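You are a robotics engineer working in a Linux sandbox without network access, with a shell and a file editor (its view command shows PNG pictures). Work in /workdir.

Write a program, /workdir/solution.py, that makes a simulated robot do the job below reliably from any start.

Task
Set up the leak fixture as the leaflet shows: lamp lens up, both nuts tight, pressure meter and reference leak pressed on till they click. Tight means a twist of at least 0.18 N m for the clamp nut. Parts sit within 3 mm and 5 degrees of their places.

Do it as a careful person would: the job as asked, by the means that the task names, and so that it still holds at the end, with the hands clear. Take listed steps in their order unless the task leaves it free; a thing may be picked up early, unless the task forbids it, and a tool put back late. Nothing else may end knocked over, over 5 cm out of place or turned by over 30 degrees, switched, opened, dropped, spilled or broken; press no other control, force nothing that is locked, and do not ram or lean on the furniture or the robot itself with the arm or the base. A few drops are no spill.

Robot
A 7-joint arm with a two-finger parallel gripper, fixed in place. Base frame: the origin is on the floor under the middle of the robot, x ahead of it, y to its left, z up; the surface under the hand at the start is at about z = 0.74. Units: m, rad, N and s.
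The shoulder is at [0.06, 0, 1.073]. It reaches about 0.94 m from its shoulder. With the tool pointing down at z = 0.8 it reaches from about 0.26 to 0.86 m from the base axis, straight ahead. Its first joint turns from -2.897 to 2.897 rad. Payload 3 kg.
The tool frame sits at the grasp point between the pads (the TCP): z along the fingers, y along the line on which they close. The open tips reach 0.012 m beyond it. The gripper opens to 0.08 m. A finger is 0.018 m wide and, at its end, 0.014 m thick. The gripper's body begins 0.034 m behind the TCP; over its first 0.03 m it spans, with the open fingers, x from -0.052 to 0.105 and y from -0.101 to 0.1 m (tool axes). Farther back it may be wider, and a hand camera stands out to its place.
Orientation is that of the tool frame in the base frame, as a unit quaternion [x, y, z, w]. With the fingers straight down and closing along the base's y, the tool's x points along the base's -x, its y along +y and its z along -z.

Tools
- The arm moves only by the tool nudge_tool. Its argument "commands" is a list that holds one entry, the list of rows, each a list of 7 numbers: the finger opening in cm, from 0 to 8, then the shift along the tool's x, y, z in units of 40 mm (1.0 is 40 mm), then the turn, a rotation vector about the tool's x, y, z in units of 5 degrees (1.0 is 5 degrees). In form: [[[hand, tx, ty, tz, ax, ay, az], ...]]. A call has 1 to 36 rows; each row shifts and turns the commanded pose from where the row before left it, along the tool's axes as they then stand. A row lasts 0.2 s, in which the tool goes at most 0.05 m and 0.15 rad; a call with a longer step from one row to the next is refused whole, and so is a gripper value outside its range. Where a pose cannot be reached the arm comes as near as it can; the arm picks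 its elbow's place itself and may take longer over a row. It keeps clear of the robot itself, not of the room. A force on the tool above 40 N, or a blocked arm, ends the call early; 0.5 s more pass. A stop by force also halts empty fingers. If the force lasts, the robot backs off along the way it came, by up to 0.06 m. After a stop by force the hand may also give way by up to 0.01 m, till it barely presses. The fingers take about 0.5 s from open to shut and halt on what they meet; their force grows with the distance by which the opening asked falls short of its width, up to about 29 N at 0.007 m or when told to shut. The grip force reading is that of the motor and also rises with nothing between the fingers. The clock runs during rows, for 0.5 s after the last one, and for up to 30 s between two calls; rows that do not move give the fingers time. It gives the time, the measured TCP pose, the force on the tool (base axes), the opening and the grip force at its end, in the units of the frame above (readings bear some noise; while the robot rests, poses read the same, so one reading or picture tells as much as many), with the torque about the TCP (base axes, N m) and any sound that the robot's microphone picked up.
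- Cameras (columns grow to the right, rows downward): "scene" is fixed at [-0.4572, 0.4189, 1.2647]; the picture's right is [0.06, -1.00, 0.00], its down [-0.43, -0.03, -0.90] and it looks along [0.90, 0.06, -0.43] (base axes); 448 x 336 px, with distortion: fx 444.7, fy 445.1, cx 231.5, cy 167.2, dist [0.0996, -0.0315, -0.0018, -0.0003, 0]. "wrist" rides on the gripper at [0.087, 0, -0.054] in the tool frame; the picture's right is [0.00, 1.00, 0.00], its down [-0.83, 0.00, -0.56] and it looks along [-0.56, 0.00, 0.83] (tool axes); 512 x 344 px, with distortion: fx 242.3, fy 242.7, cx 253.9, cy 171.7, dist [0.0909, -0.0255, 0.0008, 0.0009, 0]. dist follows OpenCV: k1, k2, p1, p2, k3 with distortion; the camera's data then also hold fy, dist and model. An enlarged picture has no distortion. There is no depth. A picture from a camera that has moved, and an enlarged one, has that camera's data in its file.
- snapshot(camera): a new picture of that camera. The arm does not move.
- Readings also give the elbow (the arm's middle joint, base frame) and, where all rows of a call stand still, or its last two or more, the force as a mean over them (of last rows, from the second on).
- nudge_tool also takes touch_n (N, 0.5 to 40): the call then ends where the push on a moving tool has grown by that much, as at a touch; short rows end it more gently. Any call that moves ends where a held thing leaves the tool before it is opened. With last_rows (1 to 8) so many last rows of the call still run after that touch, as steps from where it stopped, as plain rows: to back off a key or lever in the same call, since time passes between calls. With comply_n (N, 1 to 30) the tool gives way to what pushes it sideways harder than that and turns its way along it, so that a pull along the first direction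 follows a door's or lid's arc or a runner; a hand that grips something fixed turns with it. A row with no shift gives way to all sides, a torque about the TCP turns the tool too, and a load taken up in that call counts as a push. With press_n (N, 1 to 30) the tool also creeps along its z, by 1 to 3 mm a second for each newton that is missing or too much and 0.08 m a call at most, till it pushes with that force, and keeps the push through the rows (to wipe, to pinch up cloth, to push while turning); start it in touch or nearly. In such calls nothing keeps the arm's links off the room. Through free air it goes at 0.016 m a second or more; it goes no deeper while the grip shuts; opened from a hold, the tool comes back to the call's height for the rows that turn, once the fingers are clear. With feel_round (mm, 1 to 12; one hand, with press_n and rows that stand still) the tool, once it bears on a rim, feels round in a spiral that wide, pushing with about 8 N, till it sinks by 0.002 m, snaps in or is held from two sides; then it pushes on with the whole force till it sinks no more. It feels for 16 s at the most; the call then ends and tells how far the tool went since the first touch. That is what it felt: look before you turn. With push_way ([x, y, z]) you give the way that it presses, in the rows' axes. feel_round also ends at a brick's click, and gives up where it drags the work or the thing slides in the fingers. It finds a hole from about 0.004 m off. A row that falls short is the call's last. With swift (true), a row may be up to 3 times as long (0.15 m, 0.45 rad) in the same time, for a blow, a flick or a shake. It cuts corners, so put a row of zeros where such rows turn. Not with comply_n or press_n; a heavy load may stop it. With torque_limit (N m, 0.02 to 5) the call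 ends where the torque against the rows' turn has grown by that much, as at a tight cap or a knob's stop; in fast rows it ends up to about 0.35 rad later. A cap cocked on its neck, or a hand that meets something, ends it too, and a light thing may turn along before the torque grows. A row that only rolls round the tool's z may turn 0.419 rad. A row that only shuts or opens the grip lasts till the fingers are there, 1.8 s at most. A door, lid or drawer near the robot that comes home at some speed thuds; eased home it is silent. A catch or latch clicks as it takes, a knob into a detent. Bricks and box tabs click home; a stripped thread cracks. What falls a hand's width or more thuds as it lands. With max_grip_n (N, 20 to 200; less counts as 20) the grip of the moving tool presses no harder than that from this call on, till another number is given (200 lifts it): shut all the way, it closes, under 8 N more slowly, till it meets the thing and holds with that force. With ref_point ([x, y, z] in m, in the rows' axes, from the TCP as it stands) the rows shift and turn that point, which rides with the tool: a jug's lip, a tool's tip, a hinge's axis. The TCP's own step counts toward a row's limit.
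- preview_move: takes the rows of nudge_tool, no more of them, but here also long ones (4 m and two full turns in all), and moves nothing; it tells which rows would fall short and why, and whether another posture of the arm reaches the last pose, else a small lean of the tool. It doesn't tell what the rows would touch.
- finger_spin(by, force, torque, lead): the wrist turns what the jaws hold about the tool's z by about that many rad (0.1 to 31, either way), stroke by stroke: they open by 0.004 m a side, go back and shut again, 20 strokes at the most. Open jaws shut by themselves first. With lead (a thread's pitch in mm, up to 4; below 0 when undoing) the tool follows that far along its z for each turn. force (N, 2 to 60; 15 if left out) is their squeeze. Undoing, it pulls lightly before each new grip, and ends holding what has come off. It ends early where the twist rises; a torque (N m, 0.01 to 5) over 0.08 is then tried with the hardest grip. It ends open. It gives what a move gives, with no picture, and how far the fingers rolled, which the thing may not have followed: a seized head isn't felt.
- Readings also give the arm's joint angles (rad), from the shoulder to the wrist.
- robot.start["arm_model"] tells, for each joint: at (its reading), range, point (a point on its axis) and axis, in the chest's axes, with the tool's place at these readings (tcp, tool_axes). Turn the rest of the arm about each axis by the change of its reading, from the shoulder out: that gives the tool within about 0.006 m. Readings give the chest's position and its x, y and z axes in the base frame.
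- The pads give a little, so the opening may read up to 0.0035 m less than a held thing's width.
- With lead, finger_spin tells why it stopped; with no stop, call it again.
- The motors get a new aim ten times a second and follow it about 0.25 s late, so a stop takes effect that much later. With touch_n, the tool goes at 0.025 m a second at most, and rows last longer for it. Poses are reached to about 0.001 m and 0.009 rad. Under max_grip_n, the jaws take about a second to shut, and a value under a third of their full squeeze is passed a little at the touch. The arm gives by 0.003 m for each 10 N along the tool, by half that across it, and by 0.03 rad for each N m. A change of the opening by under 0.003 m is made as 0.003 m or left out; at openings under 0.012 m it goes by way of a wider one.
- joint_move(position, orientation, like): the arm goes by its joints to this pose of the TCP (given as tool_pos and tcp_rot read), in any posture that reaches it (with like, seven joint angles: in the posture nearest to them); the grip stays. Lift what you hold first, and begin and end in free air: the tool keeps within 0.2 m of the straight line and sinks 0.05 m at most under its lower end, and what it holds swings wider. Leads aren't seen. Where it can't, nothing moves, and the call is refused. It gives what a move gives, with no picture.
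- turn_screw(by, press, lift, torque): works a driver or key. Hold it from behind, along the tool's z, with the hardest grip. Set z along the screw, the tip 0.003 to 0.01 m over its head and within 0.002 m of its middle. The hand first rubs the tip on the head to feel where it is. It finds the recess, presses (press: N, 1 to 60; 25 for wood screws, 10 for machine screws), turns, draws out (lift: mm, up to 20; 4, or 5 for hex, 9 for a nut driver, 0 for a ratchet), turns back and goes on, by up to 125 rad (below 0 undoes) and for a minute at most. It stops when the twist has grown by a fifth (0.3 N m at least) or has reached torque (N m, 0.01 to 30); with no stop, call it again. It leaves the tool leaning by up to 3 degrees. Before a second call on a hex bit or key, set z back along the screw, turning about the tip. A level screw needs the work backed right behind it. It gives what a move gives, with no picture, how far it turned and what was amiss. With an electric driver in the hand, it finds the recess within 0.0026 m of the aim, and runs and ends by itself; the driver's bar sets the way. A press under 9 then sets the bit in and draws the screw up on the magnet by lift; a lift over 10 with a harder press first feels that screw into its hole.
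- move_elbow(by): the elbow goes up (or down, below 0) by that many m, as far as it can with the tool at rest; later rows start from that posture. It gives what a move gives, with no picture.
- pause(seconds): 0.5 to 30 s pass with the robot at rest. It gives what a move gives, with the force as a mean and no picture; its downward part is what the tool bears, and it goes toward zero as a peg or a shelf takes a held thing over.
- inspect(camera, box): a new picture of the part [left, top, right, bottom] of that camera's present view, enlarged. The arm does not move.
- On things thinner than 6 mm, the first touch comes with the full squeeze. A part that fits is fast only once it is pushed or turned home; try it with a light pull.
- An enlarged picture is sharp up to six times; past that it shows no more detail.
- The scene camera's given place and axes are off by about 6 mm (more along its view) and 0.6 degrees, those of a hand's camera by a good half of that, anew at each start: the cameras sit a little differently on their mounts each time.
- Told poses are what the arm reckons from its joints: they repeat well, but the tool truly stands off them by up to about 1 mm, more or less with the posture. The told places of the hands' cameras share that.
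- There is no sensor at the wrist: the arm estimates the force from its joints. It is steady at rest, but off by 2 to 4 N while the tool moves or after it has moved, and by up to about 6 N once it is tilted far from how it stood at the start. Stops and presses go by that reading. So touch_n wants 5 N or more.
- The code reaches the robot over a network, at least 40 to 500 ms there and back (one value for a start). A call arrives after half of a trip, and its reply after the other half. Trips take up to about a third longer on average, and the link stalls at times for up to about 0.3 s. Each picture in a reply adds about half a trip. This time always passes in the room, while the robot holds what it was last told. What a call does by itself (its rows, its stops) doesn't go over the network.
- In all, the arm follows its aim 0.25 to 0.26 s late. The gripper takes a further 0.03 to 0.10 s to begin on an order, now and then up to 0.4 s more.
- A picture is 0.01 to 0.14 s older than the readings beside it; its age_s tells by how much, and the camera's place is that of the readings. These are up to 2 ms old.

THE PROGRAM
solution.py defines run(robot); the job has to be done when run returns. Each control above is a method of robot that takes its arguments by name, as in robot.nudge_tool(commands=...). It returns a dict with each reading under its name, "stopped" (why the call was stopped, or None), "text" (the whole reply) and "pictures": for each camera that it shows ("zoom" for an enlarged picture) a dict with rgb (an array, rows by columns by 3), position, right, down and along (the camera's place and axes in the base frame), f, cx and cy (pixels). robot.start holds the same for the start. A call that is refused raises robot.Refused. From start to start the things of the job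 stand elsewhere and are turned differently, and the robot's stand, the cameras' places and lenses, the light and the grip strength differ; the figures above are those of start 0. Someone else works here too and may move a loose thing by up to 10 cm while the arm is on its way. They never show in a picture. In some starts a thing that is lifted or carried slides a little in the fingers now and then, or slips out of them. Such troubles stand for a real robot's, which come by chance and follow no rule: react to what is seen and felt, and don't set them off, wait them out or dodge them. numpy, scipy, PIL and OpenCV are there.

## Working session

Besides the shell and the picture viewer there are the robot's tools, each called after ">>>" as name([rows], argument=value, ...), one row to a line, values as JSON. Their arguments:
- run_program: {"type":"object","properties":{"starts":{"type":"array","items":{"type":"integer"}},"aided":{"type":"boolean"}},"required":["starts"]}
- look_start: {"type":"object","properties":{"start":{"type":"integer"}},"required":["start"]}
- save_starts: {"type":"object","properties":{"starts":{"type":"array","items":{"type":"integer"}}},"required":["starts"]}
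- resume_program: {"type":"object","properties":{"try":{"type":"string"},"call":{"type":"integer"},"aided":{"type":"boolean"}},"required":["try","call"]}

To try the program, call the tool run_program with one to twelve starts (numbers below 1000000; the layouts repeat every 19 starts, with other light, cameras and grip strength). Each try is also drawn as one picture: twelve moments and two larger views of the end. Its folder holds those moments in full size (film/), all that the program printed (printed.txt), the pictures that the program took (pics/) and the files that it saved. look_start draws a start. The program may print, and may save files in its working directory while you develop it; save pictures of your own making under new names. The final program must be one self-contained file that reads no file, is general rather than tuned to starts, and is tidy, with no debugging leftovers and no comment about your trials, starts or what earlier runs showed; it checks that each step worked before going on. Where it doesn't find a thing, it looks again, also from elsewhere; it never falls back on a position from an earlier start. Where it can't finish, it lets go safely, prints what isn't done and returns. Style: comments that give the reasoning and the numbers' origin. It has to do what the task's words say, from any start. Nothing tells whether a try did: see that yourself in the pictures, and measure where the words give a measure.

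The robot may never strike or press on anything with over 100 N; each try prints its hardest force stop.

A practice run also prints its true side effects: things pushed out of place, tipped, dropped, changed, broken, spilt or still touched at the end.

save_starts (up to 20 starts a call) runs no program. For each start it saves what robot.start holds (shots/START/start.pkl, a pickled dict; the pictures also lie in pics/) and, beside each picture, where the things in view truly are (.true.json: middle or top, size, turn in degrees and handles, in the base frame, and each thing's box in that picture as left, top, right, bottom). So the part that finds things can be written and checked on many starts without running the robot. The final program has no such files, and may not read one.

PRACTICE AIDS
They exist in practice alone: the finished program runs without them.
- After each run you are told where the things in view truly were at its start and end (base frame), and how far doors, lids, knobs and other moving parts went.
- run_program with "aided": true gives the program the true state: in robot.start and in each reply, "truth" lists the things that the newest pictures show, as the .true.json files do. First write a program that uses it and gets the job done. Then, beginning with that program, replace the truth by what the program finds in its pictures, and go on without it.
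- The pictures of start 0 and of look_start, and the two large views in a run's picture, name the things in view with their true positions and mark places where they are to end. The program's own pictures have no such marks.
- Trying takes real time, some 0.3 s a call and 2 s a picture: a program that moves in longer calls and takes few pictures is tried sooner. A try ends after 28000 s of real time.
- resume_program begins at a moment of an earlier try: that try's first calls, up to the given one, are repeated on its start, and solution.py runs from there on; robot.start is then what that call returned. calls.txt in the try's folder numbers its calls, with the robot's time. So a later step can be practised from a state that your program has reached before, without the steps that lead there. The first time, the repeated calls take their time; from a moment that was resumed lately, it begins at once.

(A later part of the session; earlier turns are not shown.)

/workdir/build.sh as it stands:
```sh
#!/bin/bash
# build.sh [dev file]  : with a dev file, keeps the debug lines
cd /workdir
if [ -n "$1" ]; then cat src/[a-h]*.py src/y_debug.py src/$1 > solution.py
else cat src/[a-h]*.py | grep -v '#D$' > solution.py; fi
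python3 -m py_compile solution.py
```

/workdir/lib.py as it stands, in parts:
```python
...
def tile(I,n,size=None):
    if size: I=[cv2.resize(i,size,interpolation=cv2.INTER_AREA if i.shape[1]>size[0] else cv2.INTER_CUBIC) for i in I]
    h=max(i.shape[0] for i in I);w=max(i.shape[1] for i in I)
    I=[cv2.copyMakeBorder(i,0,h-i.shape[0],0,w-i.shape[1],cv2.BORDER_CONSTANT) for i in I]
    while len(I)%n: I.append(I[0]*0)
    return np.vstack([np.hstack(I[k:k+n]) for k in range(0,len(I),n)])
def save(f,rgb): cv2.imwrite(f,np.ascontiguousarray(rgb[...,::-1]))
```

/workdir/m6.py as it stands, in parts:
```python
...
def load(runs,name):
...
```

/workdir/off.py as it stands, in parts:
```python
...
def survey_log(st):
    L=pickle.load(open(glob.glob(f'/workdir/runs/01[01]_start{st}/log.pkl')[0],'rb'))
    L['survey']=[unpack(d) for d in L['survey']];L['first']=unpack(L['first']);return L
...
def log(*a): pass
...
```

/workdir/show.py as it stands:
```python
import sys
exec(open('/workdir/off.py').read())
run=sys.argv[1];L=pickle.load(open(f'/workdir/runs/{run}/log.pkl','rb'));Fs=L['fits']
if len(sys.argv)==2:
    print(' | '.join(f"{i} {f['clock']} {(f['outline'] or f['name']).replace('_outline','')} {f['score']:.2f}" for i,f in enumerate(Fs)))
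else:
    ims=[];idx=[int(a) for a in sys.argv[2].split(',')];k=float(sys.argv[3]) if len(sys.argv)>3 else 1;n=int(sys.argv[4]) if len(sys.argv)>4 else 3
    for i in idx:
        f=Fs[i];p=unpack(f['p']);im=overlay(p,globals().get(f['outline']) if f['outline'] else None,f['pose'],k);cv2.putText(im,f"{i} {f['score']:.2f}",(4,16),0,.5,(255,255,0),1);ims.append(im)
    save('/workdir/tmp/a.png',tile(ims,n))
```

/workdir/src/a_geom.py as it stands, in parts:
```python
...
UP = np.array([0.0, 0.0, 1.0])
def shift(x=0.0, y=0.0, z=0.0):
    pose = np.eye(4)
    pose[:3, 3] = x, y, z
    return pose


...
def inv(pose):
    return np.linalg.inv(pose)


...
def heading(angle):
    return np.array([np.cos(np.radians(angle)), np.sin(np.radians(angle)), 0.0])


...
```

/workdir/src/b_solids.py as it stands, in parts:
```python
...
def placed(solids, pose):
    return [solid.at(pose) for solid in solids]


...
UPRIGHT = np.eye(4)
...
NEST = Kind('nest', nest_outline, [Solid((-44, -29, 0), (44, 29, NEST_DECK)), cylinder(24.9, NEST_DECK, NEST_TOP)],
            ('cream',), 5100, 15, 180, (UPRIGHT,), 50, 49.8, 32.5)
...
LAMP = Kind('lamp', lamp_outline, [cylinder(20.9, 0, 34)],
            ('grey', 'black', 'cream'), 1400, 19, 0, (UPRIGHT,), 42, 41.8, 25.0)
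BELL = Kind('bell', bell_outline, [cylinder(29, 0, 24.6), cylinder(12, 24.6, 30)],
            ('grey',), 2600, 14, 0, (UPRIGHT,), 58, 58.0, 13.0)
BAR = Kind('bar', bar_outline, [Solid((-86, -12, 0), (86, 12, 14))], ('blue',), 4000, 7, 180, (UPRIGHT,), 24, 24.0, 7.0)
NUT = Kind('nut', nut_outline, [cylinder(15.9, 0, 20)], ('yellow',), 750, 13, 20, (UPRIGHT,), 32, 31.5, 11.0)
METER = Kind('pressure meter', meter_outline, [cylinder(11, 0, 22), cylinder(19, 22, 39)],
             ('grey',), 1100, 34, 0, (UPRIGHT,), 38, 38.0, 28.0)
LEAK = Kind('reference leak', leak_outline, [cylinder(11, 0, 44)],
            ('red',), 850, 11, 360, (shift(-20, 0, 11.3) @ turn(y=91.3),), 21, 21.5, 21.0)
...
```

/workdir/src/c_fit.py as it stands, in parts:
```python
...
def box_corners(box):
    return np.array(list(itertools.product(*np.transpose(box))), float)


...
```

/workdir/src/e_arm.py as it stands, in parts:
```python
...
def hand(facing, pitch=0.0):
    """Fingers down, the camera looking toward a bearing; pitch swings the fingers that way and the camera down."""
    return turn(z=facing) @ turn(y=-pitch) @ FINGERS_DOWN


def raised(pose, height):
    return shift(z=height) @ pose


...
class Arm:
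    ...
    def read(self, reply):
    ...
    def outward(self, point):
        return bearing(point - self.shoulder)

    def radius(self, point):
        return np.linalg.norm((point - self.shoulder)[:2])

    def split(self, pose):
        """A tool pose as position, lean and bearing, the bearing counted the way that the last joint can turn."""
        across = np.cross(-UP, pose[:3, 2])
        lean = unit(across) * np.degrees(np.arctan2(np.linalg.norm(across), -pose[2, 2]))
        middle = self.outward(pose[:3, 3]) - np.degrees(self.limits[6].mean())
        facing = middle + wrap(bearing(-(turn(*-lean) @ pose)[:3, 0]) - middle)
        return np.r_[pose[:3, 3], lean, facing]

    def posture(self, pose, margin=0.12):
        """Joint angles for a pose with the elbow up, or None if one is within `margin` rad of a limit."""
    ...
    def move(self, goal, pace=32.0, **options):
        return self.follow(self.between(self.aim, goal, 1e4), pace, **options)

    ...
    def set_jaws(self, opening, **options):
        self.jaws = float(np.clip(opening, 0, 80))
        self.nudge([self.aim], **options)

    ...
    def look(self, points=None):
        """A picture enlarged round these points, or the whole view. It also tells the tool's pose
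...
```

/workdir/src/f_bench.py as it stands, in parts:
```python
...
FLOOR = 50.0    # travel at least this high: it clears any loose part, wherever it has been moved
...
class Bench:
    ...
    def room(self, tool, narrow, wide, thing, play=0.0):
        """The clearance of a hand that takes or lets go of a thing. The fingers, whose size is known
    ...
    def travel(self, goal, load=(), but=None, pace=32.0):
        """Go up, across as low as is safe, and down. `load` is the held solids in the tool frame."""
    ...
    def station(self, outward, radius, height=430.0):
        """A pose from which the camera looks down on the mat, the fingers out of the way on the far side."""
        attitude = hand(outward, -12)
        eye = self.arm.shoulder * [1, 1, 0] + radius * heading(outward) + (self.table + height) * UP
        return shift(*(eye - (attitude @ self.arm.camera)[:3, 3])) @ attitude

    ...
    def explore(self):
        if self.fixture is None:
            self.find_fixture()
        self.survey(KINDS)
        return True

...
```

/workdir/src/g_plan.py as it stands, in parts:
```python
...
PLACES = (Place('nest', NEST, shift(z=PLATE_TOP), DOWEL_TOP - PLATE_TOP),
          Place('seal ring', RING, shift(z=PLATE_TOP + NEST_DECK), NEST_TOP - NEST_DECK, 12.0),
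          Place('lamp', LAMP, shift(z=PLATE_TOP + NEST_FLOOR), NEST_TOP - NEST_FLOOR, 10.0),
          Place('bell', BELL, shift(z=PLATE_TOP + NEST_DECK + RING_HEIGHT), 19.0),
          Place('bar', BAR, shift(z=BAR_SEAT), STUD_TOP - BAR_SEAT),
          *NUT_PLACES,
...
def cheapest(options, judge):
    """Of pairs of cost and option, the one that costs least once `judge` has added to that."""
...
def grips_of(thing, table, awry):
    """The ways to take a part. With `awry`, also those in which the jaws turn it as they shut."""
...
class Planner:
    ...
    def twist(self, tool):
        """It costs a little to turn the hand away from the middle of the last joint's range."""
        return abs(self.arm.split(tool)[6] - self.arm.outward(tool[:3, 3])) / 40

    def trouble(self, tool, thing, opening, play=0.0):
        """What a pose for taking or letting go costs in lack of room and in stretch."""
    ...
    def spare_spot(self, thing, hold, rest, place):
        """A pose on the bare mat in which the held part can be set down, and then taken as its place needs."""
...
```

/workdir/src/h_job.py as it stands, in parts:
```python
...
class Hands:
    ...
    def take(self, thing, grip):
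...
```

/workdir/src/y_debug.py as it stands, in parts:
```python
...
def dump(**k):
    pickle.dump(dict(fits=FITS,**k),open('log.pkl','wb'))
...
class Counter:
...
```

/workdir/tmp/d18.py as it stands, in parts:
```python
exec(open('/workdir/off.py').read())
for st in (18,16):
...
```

```bash
cd /workdir && sed -i "s/    return t\[1\].replace('\\\\n',' | ') if len(t)>1 else ''/    return ' | '.join(l for l in t[1].split('\\\\n') if not l.startswith('stops so far')) if len(t)>1 else ''/" src/y_debug.py && grep -n "stops so far" src/y_debug.py; python3 show.py 035_start38 38,40,43,44,45 0.9 3; cp tmp/a.png tmp/b.png; python3 show.py 035_start51 93,96,97,99 0.8 4; sed -n '/ 87.3 fixture/,/TROUBLE/p' runs/035_start38/log.txt | cut -c1-200
```

```text
34:    return ' | '.join(l for l in t[1].split('\n') if not l.startswith('stops so far')) if len(t)>1 else ''
  87.3 fixture [-0.55 -0.62 -0.47 -0.11 -0.16  0.03] 0.88
  87.3 #61 nudge_tool {} 7 -> 90.5 0.0043 21.9 [0.4, -0.7, 0.9] [0.04, 0.22, 0.02] q4 1.691 
  90.5 stop [-0.7  0.8 -1.2  0.3 -0.2  0. ] [ 0.4 -0.7  0.9]
  90.5 line_up [ 1.51 -1.14 -1.21]
  90.5 #63 nudge_tool {} 1 -> 92.0 0.0043 22.3 [-0.2, 0.5, 0.6] [-0.07, 0.16, 0.09] q4 1.689 
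  92.0 line_up [0.38 0.69 0.42]
  92.0 #65 nudge_tool {} 1 -> 93.5 0.0043 22.3 [0.0, 1.1, -0.2] [-0.19, 0.03, -0.05] q4 1.686 
  93.5 stop [ 1.1 -0.5  1.1 -0.2  0.  -0.1] [ 0.   1.1 -0.2]
  93.5 line_up [-0.74  0.69  0.32]
  93.5 #67 nudge_tool {} 1 -> 95.0 0.0043 22.4 [0.9, 0.8, 1.0] [-0.14, 0.09, 0.04] q4 1.684 
  95.0 line_up [ 0.1  -0.82 -0.08]
  95.0 #69 nudge_tool {} 1 -> 96.5 0.0043 21.8 [0.8, 1.0, 1.6] [-0.18, 0.16, 0.02] q4 1.688 
  96.5 line_up [-0.05  0.09 -0.08]
  96.5 #71 nudge_tool {'touch_n': 6} 8 -> 99.4 0.0043 22.4 [0.6, -1.0, 6.4] [-0.13, 0.26, 0.06] q4 1.684 
  99.4 #72 nudge_tool {} 6 -> 101.4 0.0043 21.9 [-1.1, -0.6, 1.7] [-0.03, 0.13, -0.01] q4 1.676 
 101.4 hold [-0.17 26.65  9.72] [-0.02 -0.3  -0.55  0.87 -0.51 -0.  ] 0.78 4.3
 101.4 hold [-0.08 26.59  9.65] [ 0.06 -0.35 -0.65  0.92 -0.5  -0.  ] 0.78 4.3
 101.4 hold 0.78 [-0.  -0.3 -0.5  0.9 -0.5 -0. ]
 101.4 hook 7.1 [ 0.7 -1.3 12.5 -8.  -0.6  0.1]
 101.4 #74 nudge_tool {} 1 -> 103.1 0.0043 21.8 [1.3, -0.4, 0.3] [-0.14, 0.2, -0.03] q4 1.677 
 103.1 #75 nudge_tool {} 1 -> 104.3 0.0143 0.0 [1.3, -0.4, 0.5] [-0.14, 0.2, -0.02] q4 1.677 
 104.3 #76 nudge_tool {} 5 -> 106.2 0.0143 0.0 [0.8, 0.7, -1.0] [-0.18, -0.01, 0.0] q4 1.696 
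 106.2 PLACED seal ring [-0.1 -1.2 12.7 -7.8  0.6  0.1] 0.64
 106.2 TROUBLE it does not sit right
```

View /workdir/tmp/b.png

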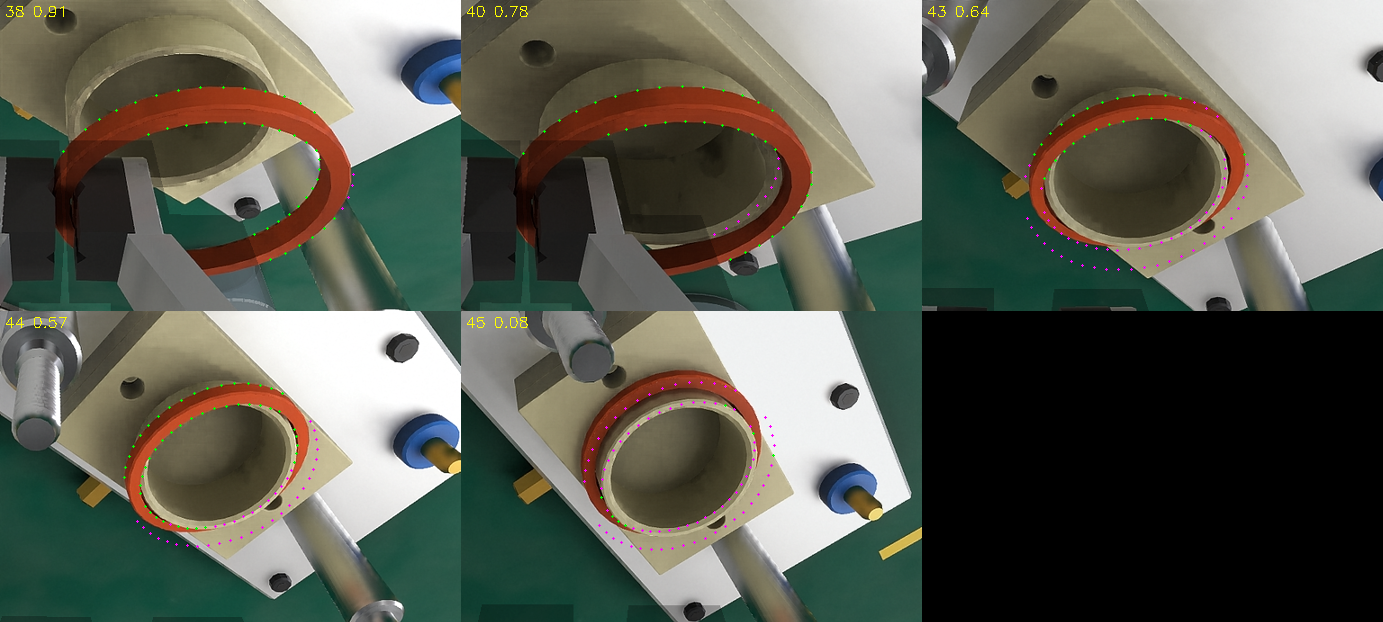

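View /workdir/tmp/a.png

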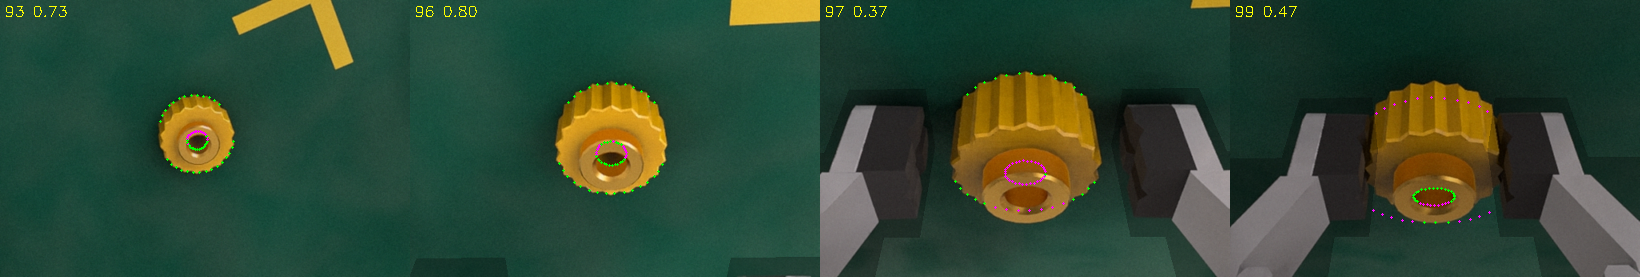

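```bash
cd /workdir
cat > src/z_drop.py <<'E'


def run(robot):
    r=Counter(robot);hands=Hands(Bench(Arm(r)));bench,arm,P=hands.bench,hands.arm,hands.planner
    seed=int(abs(robot.start['pictures']['wrist']['f'])*1000);rng=np.random.default_rng(seed)
    forced=seed%2;print('forced',forced)
    names={NUT:'clamp nut',METER:'pressure meter',LAMP:'deck lamp',BELL:'test bell',BAR:'clamp bar',LEAK:'reference leak',NEST:'nylon nest'}
    last={}
    f0=r._r.inspect
    class Spy:
        def __getattr__(s,n): return getattr(robot,n)
        def inspect(s,**k):
            a=robot.inspect(**k);last['truth']=a.get('truth');return a
    r._r=Spy()
    def keep(name,p,t): FITS.append(dict(p=dict(p.__dict__,rgb=p.rgb.astype(np.uint8)),outline=None,name=name,pose=None,score=0,clock=arm.reply['clock'],truth=t,table=bench.table))
    try:
        bench.explore()
        for thing in [t for k in (NUT,METER,LAMP,BELL,BAR) for t in bench.things if t.kind is k]:
            kind=thing.kind;place=[p for p in PLACES if p.kind is kind][0]
            try:
                grip=P.grip(thing)[0]
                if forced and kind is not BAR:
                    grip=cheapest([(P.twist(g.tool),g) for g in grips_of(thing,bench.table,False) if g.family[0]==25],lambda g:P.trouble(g.tool,thing,g.opening))[0] or grip
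                if grip is None: continue
                hands.take(thing,grip)
                pose=P.spare_spot(thing,hands.hold,UPRIGHT,place)
                tool=raised(pose,FLOOR+rng.uniform(0,25))@inv(hands.hold);way=heading(rng.uniform(0,360))
                if forced and kind is not BAR:
                    tool=shift(*pose[:2,3],bench.table+80)@hand(arm.outward(pose[:3,3]),rng.choice([-60,-75,-80]))
                    bench.travel(tool,placed(kind.solids,hands.hold),thing);arm.set_jaws(80)
                else:
                    bench.travel(shift(*-70*way)@tool,placed(kind.solids,hands.hold),thing)
                    d=(way@arm.aim[:3,:3])*24/40
                    arm.read(r.nudge_tool(commands=[[[0 if k<2 else 8,*d.tolist(),0,0,0] for k in range(5)]]));arm.aim=arm.pose
            except (Trouble,Failure) as e:
                print(kind.name,e)
                if hands.thing is None: arm.move(raised(arm.pose,50));continue
                pose=arm.pose@hands.hold
            hands.thing=hands.hold=None;arm.jaws=80.
            arm.move(raised(arm.pose,30));thing.pose=shift(*pose[:2,3],bench.table);thing.rest=UPRIGHT
            p=pose[:3,3]
            bench.travel(bench.station(arm.outward(p),np.clip(arm.radius(p)-130,380,620),340))
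            wide=arm.look();T=[t for t in last['truth'] if t['name']==names[kind]]
            if not T: print('lost',kind.name);continue
            t=min(T,key=lambda t:np.linalg.norm(1000*np.array(t['centre'])-p));c=np.r_[1000*np.array(t['centre'][:2]),bench.table]
            print(kind.name,'went',np.linalg.norm((c-p)[:2]).round(),{k:v for k,v in t.items() if k not in('name','box','centre')},t['centre'][2]) if seed%6==0 else print(kind.name,'went',np.linalg.norm((c-p)[:2]).round(),t['centre'][2])
            thing.pose=shift(*c);keep('wide '+kind.name,wide,t)
            size=max(s.half.max() for s in kind.solids)+28
            keep('far '+kind.name,arm.look(c+box_corners([[-size,-size,0],[size,size,35]])),t)
            for aside,pitch,h in ((rng.uniform(-60,0),0,85),(rng.uniform(50,110),25,55)):
                tool=shift(*c+h*UP)@hand(arm.outward(c)+aside,pitch)
                if arm.posture(tool) is not None and bench.room(tool,80,80,thing)>10:
                    bench.travel(tool);keep('near '+kind.name,arm.look(c+box_corners([[-size+14,-size+14,0],[size-14,size-14,40]])),t)
    finally: dump()
E
./build.sh z_drop.py
```

```text
(no output)
```

>>> run_program(starts=[0,2,3,6,8,9,10,11,14,17], aided=true)

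```text
start 0: the program ran to its end; ended at 176 s after 143 calls; force stops 0; side effects: none; picture: runs/036_start0/film.png
truly, at the start (base frame, m): nylon nest middle [0.302, 0.602, 0.758], turned 61.0 degrees; seal ring middle [0.233, 0.748, 0.755], turned 157.0 degrees; deck lamp middle [0.132, 0.661, 0.757], turned 36.0 degrees; test bell middle [0.455, 0.704, 0.755], turned -133.0 degrees; clamp bar middle [0.805, 0.28, 0.747], turned 77.0 degrees; pressure meter middle [0.607, 0.147, 0.759], turned 138.0 degrees; reference leak middle [0.595, 0.336, 0.751], turned 59.0 degrees; clamp nut middle [0.644, 0.577, 0.75], turned 132.0 degrees; clamp nut middle [0.697, 0.521, 0.75], turned -71.0 degrees; seal rest middle [0.233, 0.748, 0.746], turned 67.0 degrees
truly, at the end (base frame, m): nylon nest middle [0.302, 0.602, 0.758], turned 61.0 degrees; seal ring middle [0.233, 0.748, 0.755], turned 157.0 degrees; deck lamp middle [0.163, 0.631, 0.757], turned 36.0 degrees; test bell middle [0.267, 0.505, 0.751], turned -151.0 degrees; clamp bar middle [0.806, 0.28, 0.747], turned 77.0 degrees; pressure meter middle [0.62, 0.201, 0.759], turned 139.0 degrees; reference leak middle [0.595, 0.336, 0.751], turned 59.0 degrees; clamp nut middle [0.589, 0.254, 0.75], turned 150.0 degrees; clamp nut middle [0.675, 0.302, 0.75], turned -82.0 degrees
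forced 0
nut went 17.0 0.75
nut went 24.0 0.75
pressure meter went 21.0 0.759
lamp went 19.0 0.757
bell went 32.0 0.751
bar there is no room to set the bar down
bar went 1.0 0.747

start 2: the program ran to its end; ended at 230 s after 137 calls; force stops 0; side effects: none; picture: runs/036_start2/film.png
truly, at the start (base frame, m): nylon nest middle [0.439, 0.74, 0.758], turned -106.0 degrees; seal ring middle [0.22, 0.755, 0.755], turned 120.0 degrees; deck lamp middle [0.575, 0.58, 0.757], turned -23.0 degrees; test bell middle [0.256, 0.633, 0.755], turned 107.0 degrees; clamp bar middle [0.755, 0.149, 0.747], turned -99.0 degrees; pressure meter middle [0.429, 0.411, 0.759], turned -124.0 degrees; reference leak middle [0.674, 0.501, 0.751], turned 40.0 degrees; clamp nut middle [0.584, 0.362, 0.75], turned 74.0 degrees; clamp nut middle [0.567, 0.293, 0.75], turned 139.0 degrees
truly, at the end (base frame, m): nylon nest middle [0.439, 0.74, 0.758], turned -106.0 degrees; seal ring middle [0.22, 0.755, 0.755], turned 120.0 degrees; deck lamp middle [0.341, 0.454, 0.757], turned -24.0 degrees; test bell middle [0.223, 0.586, 0.755], turned 107.0 degrees; clamp bar middle [0.632, 0.141, 0.747], turned 178.0 degrees; pressure meter middle [0.414, 0.388, 0.759], turned -124.0 degrees; reference leak middle [0.674, 0.501, 0.751], turned 40.0 degrees; clamp nut middle [0.6, 0.328, 0.75], turned 120.0 degrees; clamp nut middle [0.519, 0.249, 0.75], turned 150.0 degrees
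forced 0
nut went 22.0 0.75
nut went 19.0 0.75
pressure meter went 27.0 0.759
lamp went 16.0 0.757
bell went 9.0 0.755
bar went 23.0 0.747

start 3: the program ran to its end; ended at 230 s after 131 calls; force stops 0; side effects: none; picture: runs/036_start3/film.png
truly, at the start (base frame, m): nylon nest middle [0.435, 0.562, 0.758], turned 105.0 degrees; seal ring middle [0.341, 0.476, 0.755], turned 159.0 degrees; deck lamp middle [0.638, 0.524, 0.757], turned 95.0 degrees; test bell middle [0.342, 0.7, 0.755], turned -1.0 degrees; clamp bar middle [0.448, 0.191, 0.747], turned -113.0 degrees; pressure meter middle [0.708, 0.251, 0.759], turned -64.0 degrees; reference leak middle [0.776, 0.021, 0.751], turned 136.0 degrees; clamp nut middle [0.695, 0.471, 0.75], turned -168.0 degrees; clamp nut middle [0.779, 0.228, 0.75], turned 172.0 degrees; seal rest middle [0.341, 0.476, 0.746], turned 69.0 degrees
truly, at the end (base frame, m): nylon nest middle [0.435, 0.562, 0.758], turned 105.0 degrees; seal ring middle [0.341, 0.476, 0.755], turned 159.0 degrees; deck lamp middle [0.274, 0.576, 0.757], turned 155.0 degrees; test bell middle [0.216, 0.51, 0.755], turned -1.0 degrees; clamp bar middle [0.539, 0.111, 0.747], turned 172.0 degrees; pressure meter middle [0.75, 0.306, 0.756], turned -47.0 degrees; reference leak middle [0.776, 0.021, 0.751], turned 136.0 degrees; clamp nut middle [0.554, 0.254, 0.75], turned -150.0 degrees; clamp nut middle [0.732, 0.158, 0.75], turned 130.0 degrees; seal rest middle [0.341, 0.476, 0.746], turned 69.0 degrees
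forced 0
nut went 14.0 0.75
nut went 13.0 0.75
pressure meter it is not where it was
lamp went 22.0 0.757
bell went 23.0 0.755
bar went 21.0 0.747

start 6: the program ran to its end; ended at 195 s after 137 calls; force stops 0; side effects: none; picture: runs/036_start6/film.png
truly, at the start (base frame, m): nylon nest middle [0.303, 0.601, 0.758], turned -30.0 degrees; seal ring middle [0.228, 0.778, 0.755], turned 128.0 degrees; deck lamp middle [0.447, 0.702, 0.757], turned 107.0 degrees; test bell middle [0.571, 0.652, 0.755], turned -127.0 degrees; clamp bar middle [0.745, 0.277, 0.747], turned -71.0 degrees; pressure meter middle [0.436, 0.342, 0.759], turned 19.0 degrees; reference leak middle [0.644, 0.497, 0.751], turned -43.0 degrees; clamp nut middle [0.697, 0.517, 0.75], turned 170.0 degrees; clamp nut middle [0.606, 0.319, 0.75], turned 100.0 degrees
truly, at the end (base frame, m): nylon nest middle [0.303, 0.601, 0.758], turned -30.0 degrees; seal ring middle [0.228, 0.778, 0.755], turned 128.0 degrees; deck lamp middle [0.198, 0.673, 0.757], turned 137.0 degrees; test bell middle [0.106, 0.694, 0.755], turned -126.0 degrees; clamp bar middle [0.651, 0.139, 0.747], turned 179.0 degrees; pressure meter middle [0.397, 0.404, 0.759], turned 19.0 degrees; reference leak middle [0.644, 0.497, 0.751], turned -43.0 degrees; clamp nut middle [0.567, 0.382, 0.75], turned -41.0 degrees; clamp nut middle [0.641, 0.281, 0.75], turned 101.0 degrees
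forced 0
nut went 18.0 0.75
nut went 67.0 0.75
pressure meter went 24.0 0.759
lamp went 11.0 0.757
bell went 16.0 0.755
bar went 18.0 0.747

start 8: the program ran to its end; ended at 243 s after 134 calls; force stops 0; side effects: none; picture: runs/036_start8/film.png
truly, at the start (base frame, m): nylon nest middle [0.282, 0.563, 0.758], turned 15.0 degrees; seal ring middle [0.344, 0.679, 0.755], turned 113.0 degrees; deck lamp middle [0.475, 0.64, 0.757], turned -58.0 degrees; test bell middle [0.617, 0.535, 0.755], turned 78.0 degrees; clamp bar middle [0.763, 0.35, 0.747], turned 94.0 degrees; pressure meter middle [0.553, 0.248, 0.759], turned 168.0 degrees; reference leak middle [0.829, 0.13, 0.751], turned 34.0 degrees; clamp nut middle [0.496, 0.343, 0.75], turned -162.0 degrees; clamp nut middle [0.683, 0.453, 0.75], turned -174.0 degrees; seal rest middle [0.344, 0.679, 0.746], turned 23.0 degrees
truly, at the end (base frame, m): nylon nest middle [0.282, 0.563, 0.758], turned 15.0 degrees; seal ring middle [0.344, 0.679, 0.755], turned 113.0 degrees; deck lamp middle [0.332, 0.475, 0.757], turned -58.0 degrees; test bell middle [0.677, 0.333, 0.755], turned 44.0 degrees; clamp bar middle [0.671, 0.124, 0.747], turned -1.0 degrees; pressure meter middle [0.533, 0.213, 0.759], turned 168.0 degrees; reference leak middle [0.829, 0.13, 0.751], turned 34.0 degrees; clamp nut middle [0.447, 0.286, 0.75], turned 148.0 degrees; clamp nut middle [0.672, 0.429, 0.75], turned 136.0 degrees
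forced 0
nut went 21.0 0.75
nut it slipped out of the fingers
nut went 35.0 0.75
pressure meter went 16.0 0.759
lamp went 18.0 0.757
bell went 2.0 0.755
bar went 11.0 0.747

start 9: the program ran to its end; ended at 157 s after 122 calls; force stops 0; side effects: wj bell is still touched; picture: runs/036_start9/film.png
truly, at the start (base frame, m): nylon nest middle [0.2, 0.648, 0.758], turned -83.0 degrees; seal ring middle [0.18, 0.784, 0.755], turned 167.0 degrees; deck lamp middle [0.321, 0.746, 0.757], turned 149.0 degrees; test bell middle [0.533, 0.671, 0.755], turned -103.0 degrees; clamp bar middle [0.679, 0.237, 0.747], turned -116.0 degrees; pressure meter middle [0.518, 0.33, 0.759], turned 40.0 degrees; reference leak middle [0.618, 0.383, 0.751], turned 59.0 degrees; clamp nut middle [0.457, 0.299, 0.75], turned 175.0 degrees; clamp nut middle [0.36, 0.398, 0.75], turned -97.0 degrees
truly, at the end (base frame, m): nylon nest middle [0.2, 0.648, 0.758], turned -83.0 degrees; seal ring middle [0.18, 0.784, 0.755], turned 167.0 degrees; deck lamp middle [0.232, 0.544, 0.757], turned 150.0 degrees; test bell middle [0.681, 0.247, 0.839], turned -175.0 degrees; clamp bar middle [0.679, 0.237, 0.747], turned -116.0 degrees; pressure meter middle [0.493, 0.288, 0.759], turned 40.0 degrees; reference leak middle [0.618, 0.383, 0.751], turned 59.0 degrees; clamp nut middle [0.353, 0.346, 0.75], turned -142.0 degrees; clamp nut middle [0.349, 0.455, 0.75], turned -101.0 degrees
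forced 0
nut it slipped out of the fingers
nut went 66.0 0.75
nut went 14.0 0.75
pressure meter went 14.0 0.759
lamp went 17.0 0.757
bell went 32.0 0.769
bar it is not where it was

start 10: the program ran to its end; ended at 166 s after 132 calls; force stops 0; side effects: none; picture: runs/036_start10/film.png
truly, at the start (base frame, m): nylon nest middle [0.62, 0.551, 0.758], turned -22.0 degrees; seal ring middle [0.421, 0.666, 0.755], turned 101.0 degrees; deck lamp middle [0.249, 0.578, 0.757], turned -25.0 degrees; test bell middle [0.391, 0.446, 0.755], turned 143.0 degrees; clamp bar middle [0.873, 0.092, 0.747], turned 11.0 degrees; pressure meter middle [0.552, 0.163, 0.759], turned 22.0 degrees; reference leak middle [0.727, 0.19, 0.751], turned 142.0 degrees; clamp nut middle [0.777, 0.363, 0.75], turned -99.0 degrees; clamp nut middle [0.705, 0.125, 0.75], turned -139.0 degrees
truly, at the end (base frame, m): nylon nest middle [0.62, 0.551, 0.758], turned -22.0 degrees; seal ring middle [0.421, 0.666, 0.755], turned 101.0 degrees; deck lamp middle [0.265, 0.549, 0.757], turned -27.0 degrees; test bell middle [0.389, 0.396, 0.755], turned 143.0 degrees; clamp bar middle [0.872, 0.098, 0.747], turned 10.0 degrees; pressure meter middle [0.512, 0.21, 0.759], turned 22.0 degrees; reference leak middle [0.727, 0.19, 0.751], turned 142.0 degrees; clamp nut middle [0.616, 0.215, 0.75], turned -74.0 degrees; clamp nut middle [0.68, 0.032, 0.75], turned -179.0 degrees
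forced 0
nut went 55.0 0.75
nut went 12.0 0.75
pressure meter went 17.0 0.759
lamp went 16.0 0.757
bell went 30.0 0.755
bar there is no room to set the bar down
bar went 6.0 0.747

start 11: the program ran to its end; ended at 180 s after 123 calls; force stops 0; side effects: none; picture: runs/036_start11/film.png
truly, at the start (base frame, m): nylon nest middle [0.225, 0.494, 0.758], turned 98.0 degrees; seal ring middle [0.09, 0.712, 0.755], turned 146.0 degrees; deck lamp middle [-0.002, 0.774, 0.757], turned 79.0 degrees; test bell middle [0.077, 0.841, 0.755], turned 133.0 degrees; clamp bar middle [0.666, 0.467, 0.747], turned -140.0 degrees; pressure meter middle [0.455, 0.379, 0.759], turned -48.0 degrees; reference leak middle [0.542, 0.543, 0.751], turned 142.0 degrees; clamp nut middle [0.741, 0.441, 0.75], turned -24.0 degrees; clamp nut middle [0.416, 0.453, 0.75], turned 91.0 degrees
truly, at the end (base frame, m): nylon nest middle [0.225, 0.494, 0.758], turned 98.0 degrees; seal ring middle [0.09, 0.712, 0.755], turned 146.0 degrees; deck lamp middle [-0.035, 0.713, 0.757], turned 79.0 degrees; test bell middle [0.008, 0.633, 0.755], turned 163.0 degrees; clamp bar middle [0.666, 0.467, 0.747], turned -140.0 degrees; pressure meter middle [0.484, 0.385, 0.759], turned -47.0 degrees; reference leak middle [0.542, 0.543, 0.751], turned 142.0 degrees; clamp nut middle [0.658, 0.353, 0.75], turned -40.0 degrees; clamp nut middle [0.328, 0.47, 0.75], turned 100.0 degrees; leaflet middle [0.575, 0.877, 0.873], turned -40.0 degrees
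forced 0
nut went 7.0 0.75
nut it is not between the fingers
pressure meter went 25.0 0.759
lamp went 21.0 0.757
bell went 18.0 0.755
bar there is no room to set the bar down
bar went 1.0 0.747

start 14: the program ran to its end; ended at 173 s after 125 calls; force stops 0; side effects: none; picture: runs/036_start14/film.png
truly, at the start (base frame, m): nylon nest middle [0.406, 0.564, 0.758], turned 24.0 degrees; seal ring middle [0.304, 0.676, 0.755], turned 131.0 degrees; deck lamp middle [0.639, 0.516, 0.757], turned -40.0 degrees; test bell middle [0.49, 0.655, 0.755], turned 75.0 degrees; clamp bar middle [0.517, 0.267, 0.747], turned 124.0 degrees; pressure meter middle [0.416, 0.374, 0.759], turned -22.0 degrees; reference leak middle [0.734, 0.467, 0.751], turned -125.0 degrees; clamp nut middle [0.781, 0.421, 0.75], turned 122.0 degrees; clamp nut middle [0.643, 0.278, 0.75], turned -139.0 degrees
truly, at the end (base frame, m): nylon nest middle [0.406, 0.564, 0.758], turned 24.0 degrees; seal ring middle [0.304, 0.676, 0.755], turned 131.0 degrees; deck lamp middle [0.304, 0.503, 0.757], turned -10.0 degrees; test bell middle [0.537, 0.625, 0.755], turned 75.0 degrees; clamp bar middle [0.627, 0.082, 0.747], turned 177.0 degrees; pressure meter middle [0.376, 0.417, 0.759], turned -22.0 degrees; reference leak middle [0.734, 0.467, 0.751], turned -125.0 degrees; clamp nut middle [0.743, 0.155, 0.75], turned 82.0 degrees; clamp nut middle [0.674, 0.223, 0.753], turned -85.0 degrees
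forced 0
nut went 16.0 0.753
nut went 7.0 0.75
pressure meter went 15.0 0.759
lamp went 9.0 0.757
bell it has to be taken another way
bar went 23.0 0.747

start 17: the program ran to its end; ended at 166 s after 124 calls; force stops 0; side effects: none; picture: runs/036_start17/film.png
truly, at the start (base frame, m): nylon nest middle [0.374, 0.587, 0.758], turned -168.0 degrees; seal ring middle [0.387, 0.732, 0.755], turned 105.0 degrees; deck lamp middle [0.523, 0.62, 0.757], turned 59.0 degrees; test bell middle [0.158, 0.629, 0.755], turned -67.0 degrees; clamp bar middle [0.485, 0.219, 0.747], turned 173.0 degrees; pressure meter middle [0.462, 0.36, 0.759], turned 145.0 degrees; reference leak middle [0.76, 0.413, 0.751], turned -19.0 degrees; clamp nut middle [0.664, 0.523, 0.75], turned 81.0 degrees; clamp nut middle [0.74, 0.263, 0.75], turned -49.0 degrees
truly, at the end (base frame, m): nylon nest middle [0.374, 0.587, 0.758], turned -168.0 degrees; seal ring middle [0.387, 0.732, 0.755], turned 105.0 degrees; deck lamp middle [0.286, 0.495, 0.757], turned 59.0 degrees; test bell middle [0.161, 0.565, 0.755], turned -74.0 degrees; clamp bar middle [0.485, 0.219, 0.747], turned 173.0 degrees; pressure meter middle [0.459, 0.34, 0.759], turned 145.0 degrees; reference leak middle [0.76, 0.413, 0.751], turned -19.0 degrees; clamp nut middle [0.664, 0.344, 0.75], turned 140.0 degrees; clamp nut middle [0.683, 0.245, 0.75], turned -62.0 degrees
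forced 0
nut went 16.0 0.75
nut went 15.0 0.75
pressure meter went 27.0 0.759
lamp went 10.0 0.757
bell went 35.0 0.755
bar it is not where it was
```

```bash
cd /workdir && cat > tmp/drops.py <<'E'
exec(open('/workdir/off.py').read())
run,what,kind=sys.argv[1:4];ims=[]
for d in sorted(glob.glob(f'/workdir/runs/{run}_start*')):
    Fs=pickle.load(open(d+'/log.pkl','rb'))['fits']
    for i,f in enumerate(Fs):
        if f.get('name') and f['name'].startswith(what) and any(k in f['name'] for k in kind.split(',')):
            im=f['p']['rgb'][:,86:426].copy();im=cv2.resize(im,None,fx=.5,fy=.5,interpolation=cv2.INTER_AREA)
            cv2.putText(im,f"{d.split('start')[1]}:{i} {f['truth']['centre'][2]}",(2,12),0,.4,(255,255,0),1);ims.append(im)
save('/workdir/tmp/a.png',tile(ims,8))
print(f['truth'] if 'truth' in f else '')
E
python3 tmp/drops.py 036 far nut,bell; cat runs/036_start3/dbg.txt | sed -n '/plan\|meter\|TROUBLE/p' | head; grep -n "bell\|bar" runs/036_start9/dbg.txt
```

```text
 113.8 gauge pressure meter [-12.   -4.   -1.2   0.    0.    0. ] 0.0
10: 127.0 gauge bell [ 1.2  0.3 -1.1  0.   0.   0. ] 0.96
12: 154.4 gauge bar [-12.7  -1.5  -0.6   0.    0.   -0. ] 0.36
```

View /workdir/tmp/a.png

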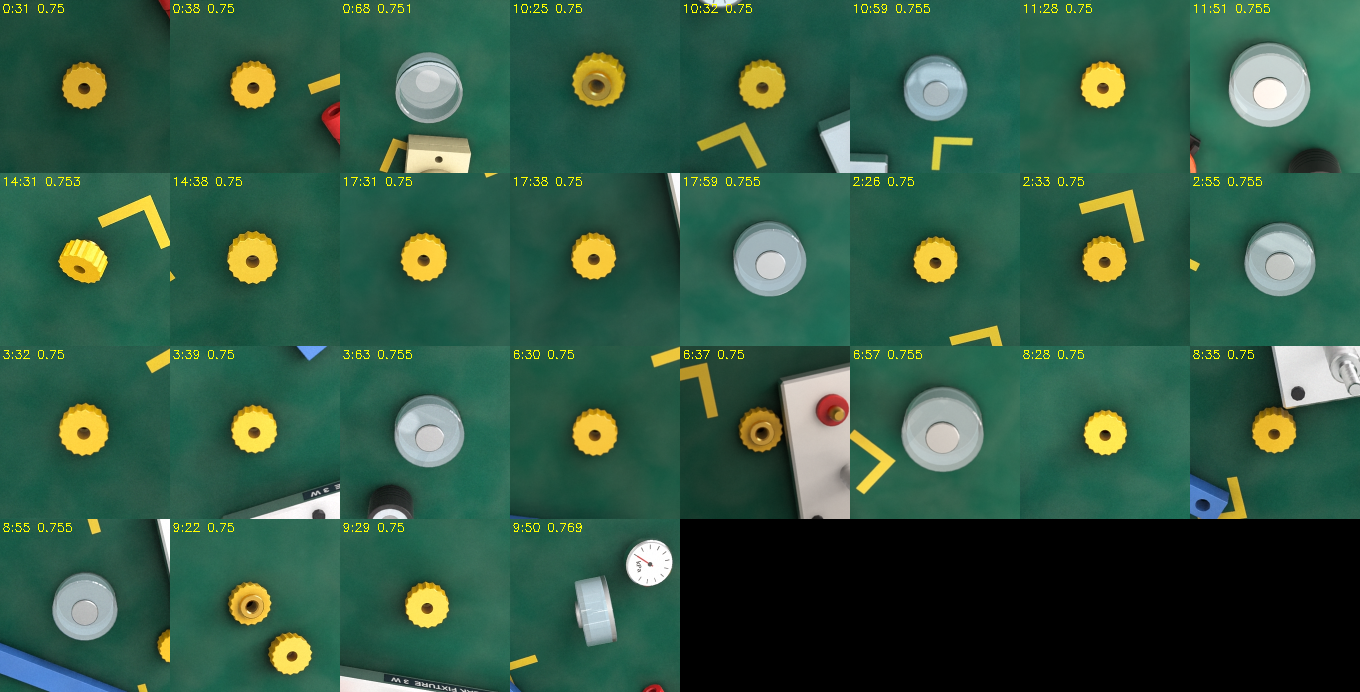

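```bash
cd /workdir && python3 show.py 036_start3 | tr '|' '\n' | grep -n "meter\|wide" | tr '\n' '|'; echo; sed -n '/ 9[0-9]\.. /,/ 113.8 gauge/p' runs/036_start3/log.txt | cut -c1-150 | tail -14; ls runs/036_start3/film runs/036_start3/pics | tr '\n' ' '
```

```text
8: 7 8.6 meter 0.70 |11: 10 8.6 meter 0.35 |14: 13 8.6 meter 0.17 |21: 20 31.9 meter 0.00 |25: 24 39.5 meter 0.11 |28: 27 39.5 meter 0.27 |32: 31 60.2 wide nut 0.00 |39: 38 98.2 wide nut 0.00 |45: 44 113.8 meter 0.24 |48: 47 113.8 meter 0.23 |49: 48 113.8 meter 0.00 |53: 52 145.2 wide lamp 0.00 |59: 58 159.8 meter 0.16 |63: 62 180.4 wide bell 0.00 |70: 69 219.3 wide bar 0.00 |
  92.1 #57 nudge_tool {} 5 -> 94.2 0.0798 0.1 [-1.4, -0.7, -1.2] [0.05, -0.05, -0.05] q4 2.068 
  94.2 #58 nudge_tool {} 2 -> 95.6 0.0798 0.0 [1.2, -0.4, -0.2] [0.11, 0.21, -0.06] q4 2.077 
  95.6 travel [134 183 233 270]
  95.6 #59 nudge_tool {} 8 -> 98.2 0.0798 0.0 [0.3, -0.3, 0.0] [0.06, 0.15, -0.07] q4 2.14 
  98.2 stop [ 0.4  1.6  0.   0.1 -0.2  0.2] [ 0.3 -0.3  0. ]
  98.2 travel [270 228 171 114]
  98.2 #62 nudge_tool {} 9 -> 102.4 0.0798 0.0 [-0.5, -0.2, 1.0] [0.05, -0.05, -0.01] q4 2.192 
 102.4 travel [85 82 78 74 71 71 70 68]
 102.4 #64 nudge_tool {} 19 -> 107.9 0.0798 0.1 [0.0, -1.7, 0.4] [0.33, -0.05, -0.13] q4 2.283 
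 107.9 travel [66 69 71 72 77 83 88 93 97]
 107.9 #66 nudge_tool {} 20 -> 113.8 0.0518 0.2 [0.3, -0.5, 0.3] [0.19, 0.06, -0.05] q4 1.607 
 113.8 identify [('lamp', 0.0), ('bell', 0.0), ('pressure meter', 0.24)] [758.1 313.5 738.2   0.    0.    0. ]
 113.8 identify [('lamp', 0.0), ('bell', 0.0), ('pressure meter', 0.23)] [758.9 314.2 738.    0.    0.    0. ]
 113.8 gauge pressure meter [-12.   -4.   -1.2   0.    0.    0. ] 0.0
runs/036_start3/film: 00_0s.png 01_17s.png 02_32s.png 03_54s.png 04_71s.png 05_92s.png 06_108s.png 07_130s.png 08_149s.png 09_178s.png 10_204s.png 11_230s.png  runs/036_start3/pics: 000_scene.json 000_scene.png 000_wrist.json 000_wrist.png 001_zoom.json 001_zoom.png 003_zoom.json 003_zoom.png 004_zoom.json 004_zoom.png 005_zoom.json 005_zoom.png 007_zoom.json 007_zoom.png 009_zoom.json 009_zoom.png 010_zoom.json 010_zoom.png 011_zoom.json 011_zoom.png 013_zoom.json 013_zoom.png 014_zoom.json 014_zoom.png 015_zoom.json 015_zoom.png 016_zoom.json 016_zoom.png 017_zoom.json 017_zoom.png 018_zoom.json 018_zoom.png 019_zoom.json 019_zoom.png 022_zoom.json 022_zoom.png 025_zoom.json 025_zoom.png 027_zoom.json 027_zoom.png 029_zoom.json 029_zoom.png 030_zoom.json 030_zoom.png 033_zoom.json 033_zoom.png 034_zoom.json 034_zoom.png 035_zoom.json 035_zoom.png 036_zoom.json 036_zoom.png 040_zoom.json 040_zoom.png 043_zoom.json 043_zoom.png 050_zoom.json 050_zoom.png 051_zoom.json 051_zoom.png 053_zoom.json 053_zoom.png 056_zoom.json 056_zoom.png 059_zoom.json 059_zoom.png 060_zoom.json 060_zoom.png 064_zoom.json 064_zoom.png 067_zoom.json 067_zoom.png 074_zoom.json 074_zoom.png 075_zoom.json 075_zoom.png 077_zoom.json 077_zoom.png 080_zoom.json 080_zoom.png 083_zoom.json 083_zoom.png 084_zoom.json 084_zoom.png 085_zoom.json 085_zoom.png 086_zoom.json 086_zoom.png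 090_zoom.json 090_zoom.png 091_zoom.json 091_zoom.png 094_zoom.json 094_zoom.png 099_zoom.json 099_zoom.png 105_zoom.json 105_zoom.png 106_zoom.json 106_zoom.png 109_zoom.json 109_zoom.png 111_zoom.json 111_zoom.png 114_zoom.json 114_zoom.png 115_zoom.json 115_zoom.png 116_zoom.json 116_zoom.png 119_zoom.json 119_zoom.png 123_zoom.json 123_zoom.png 129_zoom.json 129_zoom.png 130_zoom.json 130_zoom.png 132_zoom.json 132_zoom.png 135_zoom.json 135_zoom.png 137_zoom.json 137_zoom.png 138_zoom.json 138_zoom.png 142_zoom.json 142_zoom.png 146_zoom.json 146_zoom.png 152_zoom.json 152_zoom.png 153_zoom.json 153_zoom.png 155_zoom.json 155_zoom.png 158_zoom.json 158_zoom.png 
```

```bash
cd /workdir && python3 - <<'E'
from lib import *
import cv2
fs=['runs/036_start3/pics/%s_zoom.png'%n for n in ('011','067','074','077')]
save('tmp/a.png',tile([cv2.imread(f)[:,:,::-1] for f in fs],2))
E
grep -n "identify" runs/036_start3/log.txt | head -12 | cut -c1-170; sed -n 60,80p runs/036_start3/calls.txt | tr '\n' ';'
```

```text
4:   8.6 identify [('nest', 0.97)] [431.3 560.7 740.5   0.    0.  105. ]
5:   8.6 identify [('seal ring', 0.97), ('seal ring', 0.35)] [337.2 474.5 741.    0.    0.    0. ]
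7:   8.6 identify [('lamp', 0.25), ('bell', 0.0), ('pressure meter', 0.7)] [704.8 250.8 739.2   0.    0.    0. ]
8:   8.6 identify [('lamp', 0.99), ('bell', 0.0), ('pressure meter', 0.35)] [634.8 523.5 738.7   0.    0.    0. ]
9:   8.6 identify [('lamp', 0.18), ('bell', 0.98), ('pressure meter', 0.17)] [337.4 698.2 740.6   0.    0.    0. ]
10:   8.6 identify [('bar', 0.41)] [464.  231.1 738.7   0.    0.   67.2]
11:   8.6 identify [('nut', 1.0)] [776.8 228.2 738.3   0.    0.   12.4]
12:   8.6 identify [('nut', 1.0)] [691.8 470.4 738.4   0.    0.   11.7]
14:   8.6 identify [('reference leak', 0.88)] [775.1  19.9 738.8   0.   -0.  136.8]
18:  31.9 identify [('lamp', 0.0), ('bell', 0.0), ('pressure meter', 0.0)] [501.1 -43.  738.    0.    0.    0. ]
19:  31.9 identify [('bar', 1.0)] [446.  190.  739.9   0.    0.   66.9]
22:  39.5 identify [('lamp', 0.0), ('bell', 0.0), ('pressure meter', 0.11)] [770.3 329.8 738.1   0.    0.    0. ]
60 98.7 s inspect;61 99.4 s inspect;62 102.4 s nudge_tool;63 102.9 s inspect;64 107.9 s nudge_tool;65 108.4 s inspect;66 113.8 s nudge_tool;67 114.3 s inspect;68 115.1 s inspect;69 115.9 s inspect;70 116.7 s inspect;71 118.5 s nudge_tool;72 122.5 s nudge_tool;73 122.9 s inspect;74 123.8 s inspect;75 125.6 s nudge_tool;76 128.4 s nudge_tool;77 128.8 s inspect;78 130.2 s nudge_tool;79 132.1 s nudge_tool;80 133.7 s nudge_tool;
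```

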